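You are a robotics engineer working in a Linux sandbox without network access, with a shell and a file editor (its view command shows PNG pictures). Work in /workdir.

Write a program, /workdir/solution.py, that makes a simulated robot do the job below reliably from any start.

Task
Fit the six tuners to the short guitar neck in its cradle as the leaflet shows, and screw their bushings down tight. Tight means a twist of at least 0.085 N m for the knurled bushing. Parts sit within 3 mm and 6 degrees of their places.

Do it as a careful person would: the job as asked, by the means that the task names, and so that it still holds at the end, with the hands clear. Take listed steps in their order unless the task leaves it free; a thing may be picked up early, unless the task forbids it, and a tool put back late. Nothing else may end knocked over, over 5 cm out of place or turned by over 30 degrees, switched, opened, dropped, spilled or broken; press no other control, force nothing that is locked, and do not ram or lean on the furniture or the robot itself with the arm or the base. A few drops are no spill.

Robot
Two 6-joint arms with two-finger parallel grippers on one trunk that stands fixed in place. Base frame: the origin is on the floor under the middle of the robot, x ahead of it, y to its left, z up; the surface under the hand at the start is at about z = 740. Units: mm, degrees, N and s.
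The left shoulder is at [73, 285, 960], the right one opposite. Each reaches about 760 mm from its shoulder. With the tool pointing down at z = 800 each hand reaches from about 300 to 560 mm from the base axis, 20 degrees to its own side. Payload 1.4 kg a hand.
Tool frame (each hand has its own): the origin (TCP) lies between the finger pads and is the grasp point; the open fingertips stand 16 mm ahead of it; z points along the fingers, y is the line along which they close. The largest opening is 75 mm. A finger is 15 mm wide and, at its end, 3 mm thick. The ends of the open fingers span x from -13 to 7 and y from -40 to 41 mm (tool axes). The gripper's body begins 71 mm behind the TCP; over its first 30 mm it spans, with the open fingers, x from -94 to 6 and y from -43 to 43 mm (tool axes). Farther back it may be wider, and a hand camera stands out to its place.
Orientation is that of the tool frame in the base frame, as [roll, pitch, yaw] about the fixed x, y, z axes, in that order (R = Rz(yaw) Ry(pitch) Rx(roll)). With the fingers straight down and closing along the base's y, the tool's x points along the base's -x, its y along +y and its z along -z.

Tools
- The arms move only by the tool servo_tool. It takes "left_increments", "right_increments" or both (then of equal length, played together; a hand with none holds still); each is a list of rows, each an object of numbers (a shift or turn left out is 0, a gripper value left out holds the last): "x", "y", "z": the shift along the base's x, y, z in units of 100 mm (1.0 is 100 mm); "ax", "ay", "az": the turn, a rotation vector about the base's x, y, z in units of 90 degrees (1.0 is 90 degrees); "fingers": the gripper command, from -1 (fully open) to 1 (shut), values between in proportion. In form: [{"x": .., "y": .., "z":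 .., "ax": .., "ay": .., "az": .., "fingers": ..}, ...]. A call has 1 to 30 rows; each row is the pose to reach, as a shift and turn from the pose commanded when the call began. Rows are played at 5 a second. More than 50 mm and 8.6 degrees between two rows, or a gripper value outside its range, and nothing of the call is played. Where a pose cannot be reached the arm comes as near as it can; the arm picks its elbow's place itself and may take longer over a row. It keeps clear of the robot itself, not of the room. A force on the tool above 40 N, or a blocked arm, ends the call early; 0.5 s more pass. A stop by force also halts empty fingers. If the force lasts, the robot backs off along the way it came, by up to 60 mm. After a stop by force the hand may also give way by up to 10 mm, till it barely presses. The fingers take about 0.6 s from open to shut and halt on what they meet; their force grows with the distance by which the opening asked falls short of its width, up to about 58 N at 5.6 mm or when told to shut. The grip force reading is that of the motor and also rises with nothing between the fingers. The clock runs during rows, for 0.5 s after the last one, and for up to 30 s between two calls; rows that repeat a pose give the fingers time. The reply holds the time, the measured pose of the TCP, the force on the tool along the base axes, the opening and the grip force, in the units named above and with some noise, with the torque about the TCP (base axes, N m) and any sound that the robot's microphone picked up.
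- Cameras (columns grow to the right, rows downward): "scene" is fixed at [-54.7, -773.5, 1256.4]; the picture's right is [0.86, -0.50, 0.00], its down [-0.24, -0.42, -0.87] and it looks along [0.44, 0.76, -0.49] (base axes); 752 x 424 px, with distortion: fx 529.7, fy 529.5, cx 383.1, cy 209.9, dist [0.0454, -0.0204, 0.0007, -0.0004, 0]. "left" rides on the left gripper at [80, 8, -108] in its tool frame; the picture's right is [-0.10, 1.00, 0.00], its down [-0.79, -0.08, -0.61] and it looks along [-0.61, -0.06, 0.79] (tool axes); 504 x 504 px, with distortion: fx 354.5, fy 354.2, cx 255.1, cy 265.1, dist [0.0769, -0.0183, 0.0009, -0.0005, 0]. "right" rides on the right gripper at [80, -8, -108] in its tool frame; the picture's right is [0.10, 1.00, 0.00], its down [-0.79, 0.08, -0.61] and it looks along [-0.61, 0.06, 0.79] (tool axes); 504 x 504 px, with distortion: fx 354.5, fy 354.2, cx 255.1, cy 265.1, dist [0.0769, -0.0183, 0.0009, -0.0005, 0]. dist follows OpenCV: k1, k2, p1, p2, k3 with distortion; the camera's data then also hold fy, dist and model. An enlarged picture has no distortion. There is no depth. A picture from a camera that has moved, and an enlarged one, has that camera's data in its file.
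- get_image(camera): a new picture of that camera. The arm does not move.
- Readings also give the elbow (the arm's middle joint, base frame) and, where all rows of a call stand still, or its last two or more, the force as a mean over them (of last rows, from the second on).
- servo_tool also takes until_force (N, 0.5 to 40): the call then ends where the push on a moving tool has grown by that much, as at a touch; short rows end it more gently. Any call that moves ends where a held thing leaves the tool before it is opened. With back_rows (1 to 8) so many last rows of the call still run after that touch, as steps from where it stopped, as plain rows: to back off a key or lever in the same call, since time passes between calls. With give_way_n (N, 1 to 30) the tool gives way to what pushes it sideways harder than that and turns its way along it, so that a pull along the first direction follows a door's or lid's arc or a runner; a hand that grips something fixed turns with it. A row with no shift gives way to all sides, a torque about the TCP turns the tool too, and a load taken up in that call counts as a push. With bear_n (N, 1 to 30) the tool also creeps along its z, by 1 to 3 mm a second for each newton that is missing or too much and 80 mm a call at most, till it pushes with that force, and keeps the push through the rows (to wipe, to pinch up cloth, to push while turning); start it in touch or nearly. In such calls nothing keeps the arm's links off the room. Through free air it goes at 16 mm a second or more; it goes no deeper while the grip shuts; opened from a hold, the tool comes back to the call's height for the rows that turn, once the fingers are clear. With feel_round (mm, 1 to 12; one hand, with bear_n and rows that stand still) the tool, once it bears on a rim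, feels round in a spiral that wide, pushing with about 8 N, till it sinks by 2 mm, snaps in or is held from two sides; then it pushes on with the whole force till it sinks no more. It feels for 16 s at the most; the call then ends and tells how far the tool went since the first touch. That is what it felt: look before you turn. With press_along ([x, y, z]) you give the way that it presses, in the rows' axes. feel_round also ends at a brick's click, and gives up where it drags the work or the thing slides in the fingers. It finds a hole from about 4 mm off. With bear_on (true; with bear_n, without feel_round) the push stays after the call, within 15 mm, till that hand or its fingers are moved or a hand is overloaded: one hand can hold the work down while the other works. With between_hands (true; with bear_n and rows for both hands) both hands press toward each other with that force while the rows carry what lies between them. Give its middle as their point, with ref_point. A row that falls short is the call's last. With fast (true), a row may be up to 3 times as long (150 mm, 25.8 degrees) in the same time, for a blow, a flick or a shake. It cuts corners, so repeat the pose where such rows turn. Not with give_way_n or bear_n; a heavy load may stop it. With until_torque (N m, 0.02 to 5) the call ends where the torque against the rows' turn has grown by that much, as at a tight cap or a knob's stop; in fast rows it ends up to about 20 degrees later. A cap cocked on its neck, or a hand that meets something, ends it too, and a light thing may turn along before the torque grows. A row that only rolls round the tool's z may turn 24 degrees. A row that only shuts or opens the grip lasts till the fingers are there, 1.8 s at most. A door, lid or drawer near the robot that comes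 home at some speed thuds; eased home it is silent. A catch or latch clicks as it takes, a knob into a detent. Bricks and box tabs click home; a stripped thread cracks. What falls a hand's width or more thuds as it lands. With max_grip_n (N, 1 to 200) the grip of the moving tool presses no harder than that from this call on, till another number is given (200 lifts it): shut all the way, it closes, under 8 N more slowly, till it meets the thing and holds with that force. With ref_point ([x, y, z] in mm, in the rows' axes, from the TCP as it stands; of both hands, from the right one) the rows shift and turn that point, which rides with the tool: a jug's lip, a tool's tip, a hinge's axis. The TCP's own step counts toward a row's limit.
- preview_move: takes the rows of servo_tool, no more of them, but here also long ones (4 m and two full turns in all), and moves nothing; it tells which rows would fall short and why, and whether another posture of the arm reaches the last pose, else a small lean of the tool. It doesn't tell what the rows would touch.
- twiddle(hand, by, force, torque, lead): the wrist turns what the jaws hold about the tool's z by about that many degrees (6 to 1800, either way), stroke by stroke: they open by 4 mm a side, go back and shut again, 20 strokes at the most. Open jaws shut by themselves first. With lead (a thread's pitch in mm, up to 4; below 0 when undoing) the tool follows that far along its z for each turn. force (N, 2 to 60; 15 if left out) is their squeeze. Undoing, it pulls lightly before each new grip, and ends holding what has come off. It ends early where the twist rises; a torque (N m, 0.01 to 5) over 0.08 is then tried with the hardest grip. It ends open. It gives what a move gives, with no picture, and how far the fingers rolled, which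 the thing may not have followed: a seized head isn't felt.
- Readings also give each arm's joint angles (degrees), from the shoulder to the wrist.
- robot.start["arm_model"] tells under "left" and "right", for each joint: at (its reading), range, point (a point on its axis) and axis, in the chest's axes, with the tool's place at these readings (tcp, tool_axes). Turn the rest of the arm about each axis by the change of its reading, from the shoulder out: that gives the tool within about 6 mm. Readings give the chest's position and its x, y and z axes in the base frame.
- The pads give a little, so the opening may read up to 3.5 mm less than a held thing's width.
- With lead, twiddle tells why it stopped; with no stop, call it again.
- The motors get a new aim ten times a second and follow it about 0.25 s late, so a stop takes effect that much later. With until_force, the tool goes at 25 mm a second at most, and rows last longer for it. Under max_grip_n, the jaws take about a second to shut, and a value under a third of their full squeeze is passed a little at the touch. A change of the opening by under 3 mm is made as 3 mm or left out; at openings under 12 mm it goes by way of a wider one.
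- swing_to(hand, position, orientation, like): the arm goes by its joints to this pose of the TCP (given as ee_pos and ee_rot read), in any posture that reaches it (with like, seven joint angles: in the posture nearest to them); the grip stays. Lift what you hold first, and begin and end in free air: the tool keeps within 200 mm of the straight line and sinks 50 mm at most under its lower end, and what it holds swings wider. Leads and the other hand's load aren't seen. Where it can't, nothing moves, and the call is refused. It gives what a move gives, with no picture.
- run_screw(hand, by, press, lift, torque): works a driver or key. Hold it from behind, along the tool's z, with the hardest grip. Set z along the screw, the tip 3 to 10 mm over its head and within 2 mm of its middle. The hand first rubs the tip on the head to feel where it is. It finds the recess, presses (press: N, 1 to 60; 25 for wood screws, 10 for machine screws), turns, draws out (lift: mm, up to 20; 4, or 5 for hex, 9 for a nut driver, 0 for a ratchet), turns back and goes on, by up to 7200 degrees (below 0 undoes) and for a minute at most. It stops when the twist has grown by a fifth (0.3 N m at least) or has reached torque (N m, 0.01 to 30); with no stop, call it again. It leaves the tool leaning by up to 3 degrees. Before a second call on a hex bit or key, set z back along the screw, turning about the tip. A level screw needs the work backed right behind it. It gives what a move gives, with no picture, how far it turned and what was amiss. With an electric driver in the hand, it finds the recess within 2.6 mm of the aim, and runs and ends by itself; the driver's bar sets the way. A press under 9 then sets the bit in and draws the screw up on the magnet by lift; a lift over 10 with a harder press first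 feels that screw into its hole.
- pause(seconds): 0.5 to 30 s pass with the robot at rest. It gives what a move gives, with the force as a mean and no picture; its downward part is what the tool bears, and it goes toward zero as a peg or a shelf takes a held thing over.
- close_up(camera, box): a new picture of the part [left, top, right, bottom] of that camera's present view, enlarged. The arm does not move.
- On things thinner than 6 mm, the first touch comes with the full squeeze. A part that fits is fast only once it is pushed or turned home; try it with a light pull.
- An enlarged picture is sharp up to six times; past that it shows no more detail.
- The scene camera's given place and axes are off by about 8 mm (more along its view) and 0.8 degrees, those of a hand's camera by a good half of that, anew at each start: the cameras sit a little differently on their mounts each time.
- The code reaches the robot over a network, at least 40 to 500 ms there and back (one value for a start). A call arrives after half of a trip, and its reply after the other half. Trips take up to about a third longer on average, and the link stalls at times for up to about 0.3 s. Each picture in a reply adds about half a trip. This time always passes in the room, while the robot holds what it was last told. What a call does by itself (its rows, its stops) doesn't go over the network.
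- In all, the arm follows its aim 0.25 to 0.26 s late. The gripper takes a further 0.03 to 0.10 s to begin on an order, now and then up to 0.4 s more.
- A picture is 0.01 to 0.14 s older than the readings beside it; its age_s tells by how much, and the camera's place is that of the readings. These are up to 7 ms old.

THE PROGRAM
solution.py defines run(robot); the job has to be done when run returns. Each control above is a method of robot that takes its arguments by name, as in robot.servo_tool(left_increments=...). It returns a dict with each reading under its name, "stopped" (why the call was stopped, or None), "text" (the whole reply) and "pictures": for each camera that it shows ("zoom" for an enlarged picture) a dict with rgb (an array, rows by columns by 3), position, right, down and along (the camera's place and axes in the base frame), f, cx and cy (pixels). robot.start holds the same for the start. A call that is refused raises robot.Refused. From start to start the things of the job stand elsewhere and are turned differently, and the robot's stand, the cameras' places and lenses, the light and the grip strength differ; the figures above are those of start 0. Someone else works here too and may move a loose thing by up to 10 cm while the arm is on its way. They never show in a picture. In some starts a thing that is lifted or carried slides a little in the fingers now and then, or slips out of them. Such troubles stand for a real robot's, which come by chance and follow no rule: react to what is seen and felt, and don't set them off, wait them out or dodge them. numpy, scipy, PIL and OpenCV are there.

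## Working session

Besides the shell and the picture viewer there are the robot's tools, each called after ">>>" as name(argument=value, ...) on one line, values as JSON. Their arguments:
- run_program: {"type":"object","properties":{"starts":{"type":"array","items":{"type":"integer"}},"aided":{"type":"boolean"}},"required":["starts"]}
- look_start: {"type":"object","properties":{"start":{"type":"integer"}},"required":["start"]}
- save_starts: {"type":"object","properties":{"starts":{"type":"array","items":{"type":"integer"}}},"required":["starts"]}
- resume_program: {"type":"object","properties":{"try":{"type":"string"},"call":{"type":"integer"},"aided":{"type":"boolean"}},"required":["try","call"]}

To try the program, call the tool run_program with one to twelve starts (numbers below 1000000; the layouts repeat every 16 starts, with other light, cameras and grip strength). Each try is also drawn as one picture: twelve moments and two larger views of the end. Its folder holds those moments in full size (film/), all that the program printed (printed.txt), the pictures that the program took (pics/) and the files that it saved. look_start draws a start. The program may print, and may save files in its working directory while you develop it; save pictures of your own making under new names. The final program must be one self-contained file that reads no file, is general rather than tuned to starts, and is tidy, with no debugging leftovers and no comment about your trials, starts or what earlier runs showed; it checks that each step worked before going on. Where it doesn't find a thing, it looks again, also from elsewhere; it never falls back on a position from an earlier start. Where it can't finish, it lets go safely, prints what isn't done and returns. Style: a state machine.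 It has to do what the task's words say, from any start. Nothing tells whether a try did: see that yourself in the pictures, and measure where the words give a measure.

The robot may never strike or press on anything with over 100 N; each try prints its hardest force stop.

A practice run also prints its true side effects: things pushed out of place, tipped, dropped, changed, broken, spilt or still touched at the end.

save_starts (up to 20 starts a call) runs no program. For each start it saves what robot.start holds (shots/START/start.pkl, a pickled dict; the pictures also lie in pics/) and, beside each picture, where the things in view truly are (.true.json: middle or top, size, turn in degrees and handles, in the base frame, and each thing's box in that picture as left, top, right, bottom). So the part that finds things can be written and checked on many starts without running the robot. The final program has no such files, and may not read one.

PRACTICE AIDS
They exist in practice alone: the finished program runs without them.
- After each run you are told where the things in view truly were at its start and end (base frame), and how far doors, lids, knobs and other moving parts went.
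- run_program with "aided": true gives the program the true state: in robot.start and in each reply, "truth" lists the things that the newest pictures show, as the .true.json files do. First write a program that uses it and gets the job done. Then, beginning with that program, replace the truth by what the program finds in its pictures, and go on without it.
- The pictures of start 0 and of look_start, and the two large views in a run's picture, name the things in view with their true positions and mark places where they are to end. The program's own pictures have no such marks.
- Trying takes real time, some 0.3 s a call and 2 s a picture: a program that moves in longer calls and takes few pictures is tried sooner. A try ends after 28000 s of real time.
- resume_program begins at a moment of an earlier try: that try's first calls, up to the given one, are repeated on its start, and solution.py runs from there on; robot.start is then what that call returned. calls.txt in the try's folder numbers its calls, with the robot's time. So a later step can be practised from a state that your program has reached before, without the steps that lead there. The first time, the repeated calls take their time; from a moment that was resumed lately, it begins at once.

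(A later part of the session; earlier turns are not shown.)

```bash
cd /workdir; ls; wc -l src/*
```

```text
build
dev
pics
runs
shots
solution.py
src
start0
tmp
   117 src/1_geometry.py
   139 src/2_arm.py
   251 src/3_vision.py
   176 src/4_models.py
    54 src/4b_kinds.py
   254 src/5_motion.py
   167 src/6_finding.py
   290 src/7_scene.py
   206 src/8_planning.py
   553 src/9_job.py
  2207 total
```

```bash
cd /workdir; cat src/1_geometry* src/2_arm* src/5_motion*
```

```text
"""Fits six tuners to a short guitar neck in its cradle and screws their bushings tight.

Lengths are in mm, angles in degrees, poses are 4 x 4 matrices in the base frame. The arms are
calibrated against the cradle's blue block, things are located by fitting the edges of their
shapes to the hand cameras' pictures, and a state machine (Job) works through the leaflet.
"""
from collections import namedtuple
from copy import copy
from enum import Enum
from functools import lru_cache
from itertools import product

import cv2
import numpy as np
from scipy.spatial import ConvexHull
from scipy.spatial.transform import Rotation

X, Y, Z = np.eye(3)
DOWN = np.diag([-1.0, 1.0, -1.0])
TABLE = 740.0


class Trouble(Exception):
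    """A step did not work out; the job looks again and goes on from what it finds."""


# ---------------------------------------------------------------- poses

def turn(vector):
    """Rotation matrices for rotation vectors."""
    v = np.radians(np.asarray(vector, float))
    return Rotation.from_rotvec(v.reshape(-1, 3)).as_matrix().reshape(v.shape[:-1] + (3, 3))


def about(axis, degrees):
    return turn(np.multiply.outer(degrees, axis))


def turn_of(matrix):
    return Rotation.from_matrix(matrix).as_rotvec(degrees=True)


def pose(position=(0, 0, 0), rotation=np.eye(3)):
    position, rotation = np.asarray(position, float), np.asarray(rotation, float)
    out = np.zeros(np.broadcast_shapes(position.shape[:-1], rotation.shape[:-2]) + (4, 4))
    out[..., :3, :3], out[..., :3, 3], out[..., 3, 3] = rotation, position, 1
    return out


def inv(T):
    return np.linalg.inv(T)


def apply(T, points):
    points = np.asarray(points, float)
    if points.ndim == 1:
        return T[..., :3, :3] @ points + T[..., :3, 3]
    return points @ np.swapaxes(T[..., :3, :3], -1, -2) + T[..., None, :3, 3]


def shifted(T, shift):
    return pose(shift) @ T


def raised(T, height):
    return shifted(T, np.multiply.outer(height, Z))


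def nudged(T, step):
    return pose(T[..., :3, 3] + step[..., :3], turn(step[..., 3:]) @ T[..., :3, :3])


def gap(A, B):
    """The shift and turn that lead from pose A to pose B."""
    rotation = B[..., :3, :3] @ np.swapaxes(A[..., :3, :3], -1, -2)
    return np.concatenate([B[..., :3, 3] - A[..., :3, 3], turn_of(rotation)], -1)


def length(v):
    return np.linalg.norm(v, axis=-1)


def unit(v):
    return v / np.maximum(length(v), 1e-9)[..., None]


def angle(a, b):
    return np.degrees(np.arccos(np.clip((unit(a) * unit(b)).sum(-1), -1, 1)))


def bearing(v):
    return np.degrees(np.arctan2(v[..., 1], v[..., 0]))


def tilt(T):
    return angle(T[..., :3, 2], Z)


def spin(T, degrees):
    return T @ pose(rotation=about(Z, degrees))


def hand(yaw=0, lean=0, roll=0):
    """The tool's rotation: fingers down, leaning forward about the line along which they close."""
    return about(Z, yaw) @ about(Y, -np.asarray(lean)) @ about(X, roll) @ DOWN


def combinations(*values):
    """One flat array for each list of values, holding every combination."""
    return [column.ravel() for column in np.meshgrid(*values, indexing="ij")]


def grid(reach, step, axes=(X, Y)):
    counts = np.round(np.broadcast_to(reach, len(axes)) / step)
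    return np.transpose(combinations(*[np.arange(-n, n + 1) for n in counts])) * step @ np.array(axes)


# ---------------------------------------------------------------- arms

ARM_BASE = {"left": np.array([60.0, 300.0, 960.0]), "right": np.array([60.0, -300.0, 960.0])}
JOINT_LOW = np.array([-148, -88, 16.5, -88, -88, -118])
JOINT_HIGH = np.array([148, 118, 175, 88, 88, 118.0])
STRAIGHT, FOLDING = np.degrees(np.arctan2(60, 245)), np.array([0, -0.5, 1, -0.5, 0, 0])
WRIST_TO_TCP = np.array([44, 0, 166.3])
FRICTION_LAG = np.array([0.12, 0.33, 0.28, 0.7, 0.48, 0.65])
BACKLASH = 0.06
SAG = np.array([0, 0.05, 0.02, 0.55, 0.7, 0])
HOME = np.array([0, 20, 100, 60, 0, 0.0])
OPEN = 75.0
# Likely size of an arm's errors: joint offsets, further sag per N m, shift of its tool, turn of its stand,
# shift and turn of its camera.
ERROR_SPREAD = np.concatenate([(1, 1, 1, 4, 2, 3), (0.01, 0.04, 0.04, 0.3, 0.4, 0.01),
                               (15, 8, 8, 0.5, 1.5, 0.01), (4, 4, 4, 0.6, 0.6, 0.6)])


def chain(side, q):
    """Joint origins, joint axes and tool pose for joint angles q."""
    q = np.asarray(q, float)
    R1 = about(Z, q[..., 0])
    R2 = R1 @ about(Y, q[..., 1])
    R3 = R2 @ about(Y, q[..., 2] - 90)
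    R4 = R3 @ about(Y, q[..., 3] - 90)
    R5 = R4 @ about(X, -q[..., 4])
    R6 = R5 @ about(Z, -q[..., 5]) @ DOWN
    shoulder = ARM_BASE[side] + R1 @ [20, 0, 0]
    elbow = shoulder + R2 @ [0, 0, 264]
    knuckle = elbow + R3 @ [245, 0, 60]
    wrist = knuckle + R4 @ [0, 0, -74]
    origins = np.stack([np.broadcast_to(ARM_BASE[side], wrist.shape), shoulder, elbow, knuckle, wrist, wrist], -2)
    axes = np.stack([R1[..., 2], R1[..., 1], R1[..., 1], R1[..., 1], -R4[..., 0], -R5[..., 2]], -2)
    return origins, axes, pose(wrist + R6 @ WRIST_TO_TCP, R6)


def forward(side, q):
    return chain(side, q)[2]


def inverse(side, T):
    """Joint angles for tool poses; where the arm is too short, it stretches out toward them."""
    R = T[..., :3, :3]
    wrist = T[..., :3, 3] - R @ WRIST_TO_TCP - ARM_BASE[side]
    q1 = bearing(wrist)
    M = about(Z, -q1) @ R @ DOWN
    pitch = np.arctan2(M[..., 0, 2], M[..., 2, 2])
    u = np.hypot(wrist[..., 0], wrist[..., 1]) - 20 + 74 * np.sin(pitch)
    v = wrist[..., 2] + 74 * np.cos(pitch)
    forearm = np.hypot(245, 60)
    bend = np.arccos(np.clip((u * u + v * v - 264 ** 2 - forearm ** 2) / (2 * 264 * forearm), -1, 0.999))
    q2 = np.arctan2(u, v) - np.arctan2(forearm * np.sin(bend), 264 + forearm * np.cos(bend))
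    q3 = bend + np.radians(STRAIGHT)
    q5, q6 = np.arcsin(np.clip(M[..., 1, 2], -1, 1)), -np.arctan2(M[..., 1, 0], M[..., 1, 1])
    return np.stack([q1, *np.degrees([q2, q3, pitch + np.pi - q2 - q3, q5, q6])], -1)


def gravity(origins, axes, tool):
    """Torque of the arm's own weight on each joint, N m."""
    links = (origins[..., 1:4, :] + origins[..., 2:5, :]) / 2
    wrist_and_hand = origins[..., 4:, :] + np.array([[20], [80]]) * tool[..., None, :3, 2]
    weights = np.triu(np.ones((6, 5)), -1) * np.array([1.4, 1.0, 0.45, 0.4, 0.6]) * 9.81e-3
    levers = weights @ np.concatenate([links, wrist_and_hand], -2) - weights.sum(1)[:, None] * origins
    return (np.cross(levers, -Z) * axes).sum(-1)


def joint_step(origins, axes, tool, shift):
    """The turns of the joints that would shift the tool, were its motion linear in them."""
    motion = np.concatenate([np.cross(axes, tool[..., None, :3, 3] - origins), 1000 * axes], -1)
    damped = motion @ np.swapaxes(motion, -1, -2) + 100 * np.eye(6)
    return np.degrees(np.linalg.solve(damped, motion[..., :3] @ shift[:, None])[..., 0])


def camera_pose(picture):
    u, _, v = np.linalg.svd(np.transpose([picture["right"], picture["down"], picture["along"]]))
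    return pose(picture["position"], u @ v)


class ArmModel:
    """One arm's readings, and the errors that lie between them and where the tool really is."""

    def __init__(self, side, start):
        self.side = side
        self.errors, self.slack = np.zeros(len(ERROR_SPREAD)), np.zeros(6)
        self.given_mount = inv(self.read_pose(start)) @ camera_pose(start["pictures"][side])
        self.q = inverse(side, self.read_pose(start))
        self.note(start)

    def read_pose(self, reply):
        rotation = Rotation.from_euler("xyz", reply[self.side + "_ee_rot"], degrees=True)
        return pose(reply[self.side + "_ee_pos"], rotation.as_matrix())

    def note(self, reply):
        self.note_pose(self.read_pose(reply))
        self.width = reply[self.side + "_gripper_width"]
        self.force = np.array(reply.get(self.side + "_mean force", reply[self.side + "_wrist_force"]))
        self.torque = np.array(reply[self.side + "_wrist_torque"])

    def note_pose(self, T):
        q = inverse(self.side, T)
        self.slack = np.clip(self.slack + (q - self.q) / 0.15, -1, 1)
        self.q = q

    def real(self, q):
        """The angles at which the joints really stand for readings q."""
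        links = chain(self.side, q)
        return q + self.errors[:6] + (SAG + self.errors[6:12]) * gravity(*links) + joint_step(*links, self.errors[12:15])

    def stand(self):
        return pose(ARM_BASE[self.side], turn(self.errors[15:18])) @ pose(-ARM_BASE[self.side])

    def tool_at(self, q, slack=0):
        return self.stand() @ forward(self.side, self.real(q) - BACKLASH * slack)

    def tool(self):
        return self.tool_at(self.q, self.slack)

    def mount(self):
        return nudged(self.given_mount, self.errors[18:])

    def joints(self, T):
        """The joint readings at which the tool really has the given poses, or comes nearest to them.

        The elbow's error grows in inverse proportion to its bend, which makes a quadratic equation for the bend."""
        real = inverse(self.side, inv(self.stand()) @ T)
        q = inverse(self.side, shifted(inv(self.stand()) @ T, -self.errors[12:15])) - self.errors[:6]
        for _ in range(2):
            error = self.real(q) - q
            half, pull = (real[..., 2:3] - STRAIGHT) / 2, error[..., 2:3] * (q[..., 2:3] - STRAIGHT)
            bend = np.sqrt(np.maximum(half ** 2, pull)) + np.sqrt(np.maximum(half ** 2 - pull, 0))
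            q = real - error + (bend + error[..., 2:3] - 2 * half) * FOLDING
        return q

    def margin(self, T):
        """How far the joints stay from their limits at the given poses; below zero where out of reach."""
        q = self.joints(T)
        q = np.array([q, self.real(q)])
        short = length((self.stand() @ forward(self.side, q[1]) - T)[..., :3, 3])
        return np.minimum(np.minimum(q - JOINT_LOW, JOINT_HIGH - q).min((0, -1)), np.where(short > 1.5, -short, np.inf))
# ---------------------------------------------------------------- moving and looking

ROW = np.array([47.0, 8.3])
CLUTTER = TABLE + 45
SIGHT = unit(np.array([0, -0.3, 1]))
WRIST_BALL = 44 * unit(grid(1, 1, (X, Y, Z)))


def strides(steps):
    """The sizes of shifts and turns."""
    return np.stack([length(steps[..., :3]), length(steps[..., 3:])], -1)


def between(side, waypoints, stride):
    """Joint angles from the first waypoint through the others, in steps no longer than the stride.

    The steps get shorter as the elbow straightens, where the arm is slow to settle and feels its own friction most."""
    path = []
    for a, b in zip(waypoints, waypoints[1:]):
        fine = np.linspace(a, b, 17)
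        tools = forward(side, fine)
        effort = np.c_[strides(gap(tools[:-1], tools[1:])) / stride, np.abs(np.diff(700 / np.maximum(fine[:, 2], 15)))]
        done = np.r_[0, np.cumsum(effort.max(1) + 1e-9)]
        shares = np.interp(np.linspace(0, done[-1], int(done[-1]) + 2)[1:], done, np.linspace(0, 1, 17))
        path.extend(a + np.outer(shares, b - a))


class Arm(ArmModel):
    """An arm's controls, in terms of where its tool really is."""

    def __init__(self, side, robot):
        super().__init__(side, robot.start)
        self.robot = robot
        self.lens = robot.start["pictures"][side]
        self.aim, self.lag = self.q.copy(), FRICTION_LAG.copy()
        self.goal = self.tool()
        self.load = np.zeros((0, 3))

    def call(self, control, **arguments):
        reply = getattr(self.robot, control)(**arguments)
        self.note(reply)
        return reply

    def play(self, aims, opening=None, **options):
        """Sends joint aims as rows; tells whether the arm got through them without reaching a torque asked for."""
        aims = np.clip(aims, JOINT_LOW - [0, 0, 2, 0, 0, 0] + 0.3, JOINT_HIGH - 0.3)
        aims = between(self.side, [self.aim, *aims], ROW * (2.9 if options.get("fast") else 1))
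        for first in range(0, len(aims), 30):
            chunk = aims[first:first + 30]
            steps = gap(forward(self.side, self.aim), forward(self.side, chunk)) / np.repeat([100, 90], 3)
            fingers = {} if opening is None else {"fingers": 1 - 2 * opening / OPEN}
            rows = [dict(zip(("x", "y", "z", "ax", "ay", "az"), step), **fingers) for step in steps.tolist()]
            reply = self.call("servo_tool", **{self.side + "_increments": rows}, **options)
            if reply["stopped"] or "out of reach" in reply["text"]:
                self.aim, self.goal = self.q.copy(), self.tool()
                if "until_torque" in options and reply["stopped"]:
                    return False
                raise Trouble(f"the {self.side} arm was stopped: {reply['stopped'] or 'out of reach'}")
            self.aim = chunk[-1]
        return True

    def follow(self, path, hold=1, free=True, **options):
        """Runs through joint angles, leading each joint by what its friction holds it back."""
        heading, aims = np.zeros(6), []
        for q, step in zip(path, np.diff(self.real(np.array([self.q, *path])), axis=0)):
            heading = np.clip(heading + step / 0.4, -1, 1)
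            aims.append(q + (self.lag + BACKLASH) * heading)
        if not self.play(aims + aims[-1:] * hold, **options):
            return False
        self.goal = self.tool_at(path[-1])
        if free:
            surprise = np.clip(self.aim - self.q - self.lag * heading, -1.5, 1.5)
            self.lag = np.clip(self.lag + 0.1 * surprise * heading, 0.5 * FRICTION_LAG, 2 * FRICTION_LAG)
            self.aim = self.aim - 0.3 * surprise
        return True

    def straight(self, start, end, stride):
        step = gap(start, end)
        count = int((strides(step) / (stride, 5)).max()) + 1
        poses = nudged(start, np.outer(np.arange(1, count + 1) / count, step))
        if self.margin(poses).min() < -4.5:
            raise Trouble(f"a place is out of the {self.side} arm's reach")
        return self.joints(poses)

    def line(self, T, stride=20, **options):
        self.follow(self.straight(self.tool_at(self.q), T, stride), **options)

    def creep(self, T, gain=0.6, stride=3, hold=1, **options):
        """Goes on from the last goal to T, making up for a share of what that goal was missed by."""
        lead = self.aim - self.joints(nudged(self.goal, gain * gap(self.goal, self.tool())))
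        aims = list(self.straight(self.goal, T, stride) + lead)
        self.goal = T
        self.play(aims + aims[-1:] * hold, **options)

    def grip(self, opening, **options):
        self.play([self.aim] * 2, opening, **options)

    def body(self, *openings):
        return np.vstack([hand_skin(*[round(width) for width in openings or [self.width]]), self.load])

    def room(self, relief, tools, body, margin):
        """For each tool pose, how far hand and wrist stay above everything."""
        origins, axes, _ = chain(self.side, inverse(self.side, tools))
        joints = np.stack([origins[:, 3], origins[:, 4], origins[:, 4] - 65 * axes[:, 4]], 1)[:, :, None] + WRIST_BALL
        wrist = (joints[..., 2] - relief.under(joints, margin)).min((1, 2))
        apart = length(tools[:, :2, 3] - ARM_BASE[self.side][:2] * [1, -1]) - 240
        return np.min([relief.room(tools, body, margin), wrist, apart, self.leeway(tools, body) - margin], axis=0)

    def leeway(self, tools, body):
        """How far the hand stays from the trunk, really and by the readings that the robot's own guard goes by."""
        leeway, near = np.full(len(tools), np.inf), tools[:, 0, 3] < 360
        if near.any():
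            points = apply(np.stack([tools[near], forward(self.side, self.joints(tools[near]))]), body)
            depth, close = np.full(points.shape[:-1], -60.0), points[..., 0] < 220
            depth[close] = TRUNK.depth(points[close])
            leeway[near] = -depth.max((0, 2)) - 4
        return leeway

    def roomy(self, relief, tools, body):
        """For each tool pose, whether the arm may pass through it at speed, when it strays from its path."""
        return np.minimum(self.room(relief, tools, body[::5], 25), apply(tools, body[::5])[..., 2].min(1) - CLUTTER) > 15

    def exits(self, tool, relief, body):
        """Ways from a tool pose to where it is roomy, as joint angles: straight, but for joints at their limits."""
        start, outward = self.joints(tool), (tool[:3, 3] - ARM_BASE[self.side]) * [1, 1, 0]
        limits = np.minimum(JOINT_LOW + 2, start), np.maximum(JOINT_HIGH - 2, start)
        rise, share = combinations([0, 20, 45, 80, 120, 170, 230], [0, 0.15, 0.4, 1])
        for shift in np.outer(rise, Z) + np.outer(share, unit(outward) * (350 - length(outward))):
            steps = np.linspace(0, 1, int(np.ceil(length(shift) / 25)) + 1)
            way = np.clip(self.joints(shifted(tool, np.outer(steps, shift))), *limits)
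            if self.roomy(relief, self.tool_at(way[-1:]), body)[0] and np.abs(np.diff(way, axis=0)).max(initial=0) < 15:
                room = self.room(relief, self.tool_at(way), body[::2], 5)
                if room.min() >= min(room[0], 10):
                    yield way

    def travel(self, T, relief, opening=None):
        """Goes to T: slowly out of close quarters and into them, and quickly in between."""
        openings = self.width, opening or self.width
        exits = [list(self.exits(end, relief, self.body(width))) for end, width in zip((self.tool_at(self.q), T), openings)]
        for out, back in sorted(product(*exits), key=lambda ways: len(ways[0]) + len(ways[1])):
            corners = out[-1], back[-1]
            if self.roomy(relief, self.tool_at(between(self.side, corners, (20, 6))), self.body(*openings)).all():
                if len(out) > 1:
                    self.follow(out[1:], hold=0)
                path = [*between(self.side, corners, (60, 13)), back[-1], *back[::-1]]
                self.follow(path, 5 if path[-1][2] < 45 else 1 + (len(back) > 1), opening=opening, fast=True)
                return
        raise Trouble(f"there is no clear way for the {self.side} arm")

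    def take_charge(self):
        """Makes the commanded pose a known one."""
        T = forward(self.side, self.q)
        self.call("swing_to", hand=self.side, position=T[:3, 3].tolist(),
                  orientation=Rotation.from_matrix(T[:3, :3]).as_euler("xyz", degrees=True).tolist())
        self.aim = inverse(self.side, T)

    def eyes(self, tools):
        return apply(tools, self.mount()[:3, 3])

    def viewpoints(self, point, rotations, distances):
        """Tool poses from which the camera sees a point just clear of the fingertips."""
        spots = apply(self.mount(), np.outer(distances, SIGHT))
        return pose(point - np.einsum("nij,nj->ni", rotations, spots), rotations)

    def vantage(self, point, distance, relief, unlike=()):
        """The cost and tool pose of the best view of a point, from other directions than the given eyes."""
        yaw, lean, stretch = combinations(range(-180, 180, 15), range(-30, 46, 15), (0.8, 1, 1.25, 1.55))
        tools = self.viewpoints(point, hand(yaw, lean), distance * stretch)
        eyes = self.eyes(tools)
        cost = ((angle(eyes - point, Z) - 15) / 20) ** 2 + 12 * np.log(stretch) ** 2 + self.journey(tools)
        for eye in unlike:
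            cost += np.maximum(45 - angle(eyes - point, eye - point), 0) / 5
        cost[(self.margin(tools) < 3) | relief.hides(point, eyes, 10)] = np.inf
        best = np.argsort(cost)[:150]
        cost = np.where(self.room(relief, tools[best], self.body(OPEN), 10) > 15, cost[best], np.inf)
        return cost.min(), tools[best[cost.argmin()]]

    def journey(self, tools):
        """Roughly how long it takes to get to each tool pose, in units of two seconds."""
        q = self.joints(tools)
        straightening = np.abs(70 / np.maximum(q[..., 2], 15) - 70 / self.q[2])
        return np.maximum(np.abs((q - self.q) / [90, 90, 90, 120, 120, 160]).max(-1), straightening)

    def look(self, point=None, size=None):
        """A picture of everything in view, or an enlarged one of the given size round a point."""
        side = self.lens["rgb"].shape[1]
        middle, half = np.full(2, side / 2), side / 2
        if point is not None:
            c = apply(inv(self.tool() @ self.mount()), point)
            flat = c[:2] / c[2]
            half = np.clip(self.lens["f"] * size / c[2] / 2, side / 12, side / 2)
            middle = self.lens["f"] * flat * (1 + self.lens["dist"][0] * flat @ flat) + [self.lens["cx"], self.lens["cy"]]
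        corner, width = np.clip(np.rint(middle - half), 0, side - round(2 * half)), round(2 * half)
        reply = self.robot.close_up(camera=self.side, box=[int(v) for v in (*corner, *(corner + width))])
        picture = reply["pictures"]["zoom"]
        self.note_pose(camera_pose(picture) @ inv(self.given_mount))
        return View(picture, self)


# ---------------------------------------------------------------- calibration

Sighting = namedtuple("Sighting", "arm q slack seen weight of_cradle")


def sighting(view, found, of_cradle):
    """Where a view shows the cradle or the hand's own fingers, as seen from its camera."""
    floor = np.repeat([0.25, 0.06] if of_cradle else [0.1, 0.1], 3)
    spread = inv(found.certainty + 1e-4 * np.eye(6)) + np.diag(floor ** 2)
    return Sighting(view.arm, view.q, view.slack, inv(view.camera) @ found.pose, np.linalg.cholesky(inv(spread)).T, of_cradle)


def calibrate(sightings, cradle):
    """Sets the arms' errors and the cradle's place so that the sightings agree; gives each one's misfit."""
    arms = list(dict.fromkeys(s.arm for s in sightings))
    groups = [[np.array(column) for column in list(zip(*[s for s in sightings if s.arm is arm]))[1:]] for arm in arms]
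    start = cradle.pose

    def misfits(x):
        cradle.pose, misses = nudged(start, np.r_[x[:2], 0, 0, 0, x[2]]), []
        for arm, errors, (q, slack, seen, weight, of_cradle) in zip(arms, x[3:].reshape(len(arms), -1), groups):
            arm.errors = errors * ERROR_SPREAD
            tools = arm.tool_at(q, slack)
            miss = gap(tools @ arm.mount() @ seen, np.where(of_cradle[:, None, None], cradle.pose, tools))
            misses.append(np.einsum("nij,nj->ni", weight, miss))
        at_home = [gap(arm.tool_at(HOME), forward(arm.side, HOME)) * [0.5, 0.5, 0.2, 0, 0, 0] for arm in arms]
        return np.vstack(misses + at_home)

    x = np.concatenate([np.zeros(3), *[arm.errors / ERROR_SPREAD for arm in arms]])
    prior = np.diag(np.arange(len(x)) >= 3)
    for tolerance in (1e3, 8, 4):
        miss = misfits(x)
        slopes = np.array([(misfits(x + step) - miss).ravel() / 1e-3 for step in 1e-3 * np.eye(len(x))])
        trusted = slopes * np.repeat(1 / (1 + (length(miss) / tolerance) ** 2), 6)
        x = x - np.linalg.solve(trusted @ slopes.T + prior, trusted @ miss.ravel() + prior @ x)
    return length(misfits(x))[:len(sightings)]


def calibration_tour(arm, point, relief, count):
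    """Tool poses that look at a point with joint angles as unlike as can be, the plainest one first."""
    yaw, lean, roll, distance = combinations(range(-150, 151, 15), (-25, -10, 5, 20, 35), (-25, 0, 25), (170, 220, 300))
    tools = arm.viewpoints(point, hand(yaw, lean, roll), distance)
    eyes = arm.eyes(tools)
    slant = angle(eyes - point, Z)
    tools = tools[(arm.margin(tools) > 10) & (arm.joints(tools)[:, 2] > 48) & (slant > 15) & (slant < 55) & (eyes[:, 0] > 150)]
    tools = tools[arm.room(relief, tools, arm.body(OPEN), 10) > 25]
    q = arm.joints(tools)
    traits = q / [15, 15, 20, 25, 20, 60]
    tour = [np.argmin(np.abs(q[:, 4:]).sum(1) + length(tools[:, :3, 3] - point - 200 * Z))]
    while len(tour) < count:
        tour.append(length(traits[:, None] - traits[tour]).min(1).argmax())
    for k in range(1, count):
        tour[k:] = sorted(tour[k:], key=lambda i: length(traits[i] - traits[tour[k - 1]]))
    return tools[tour]
```

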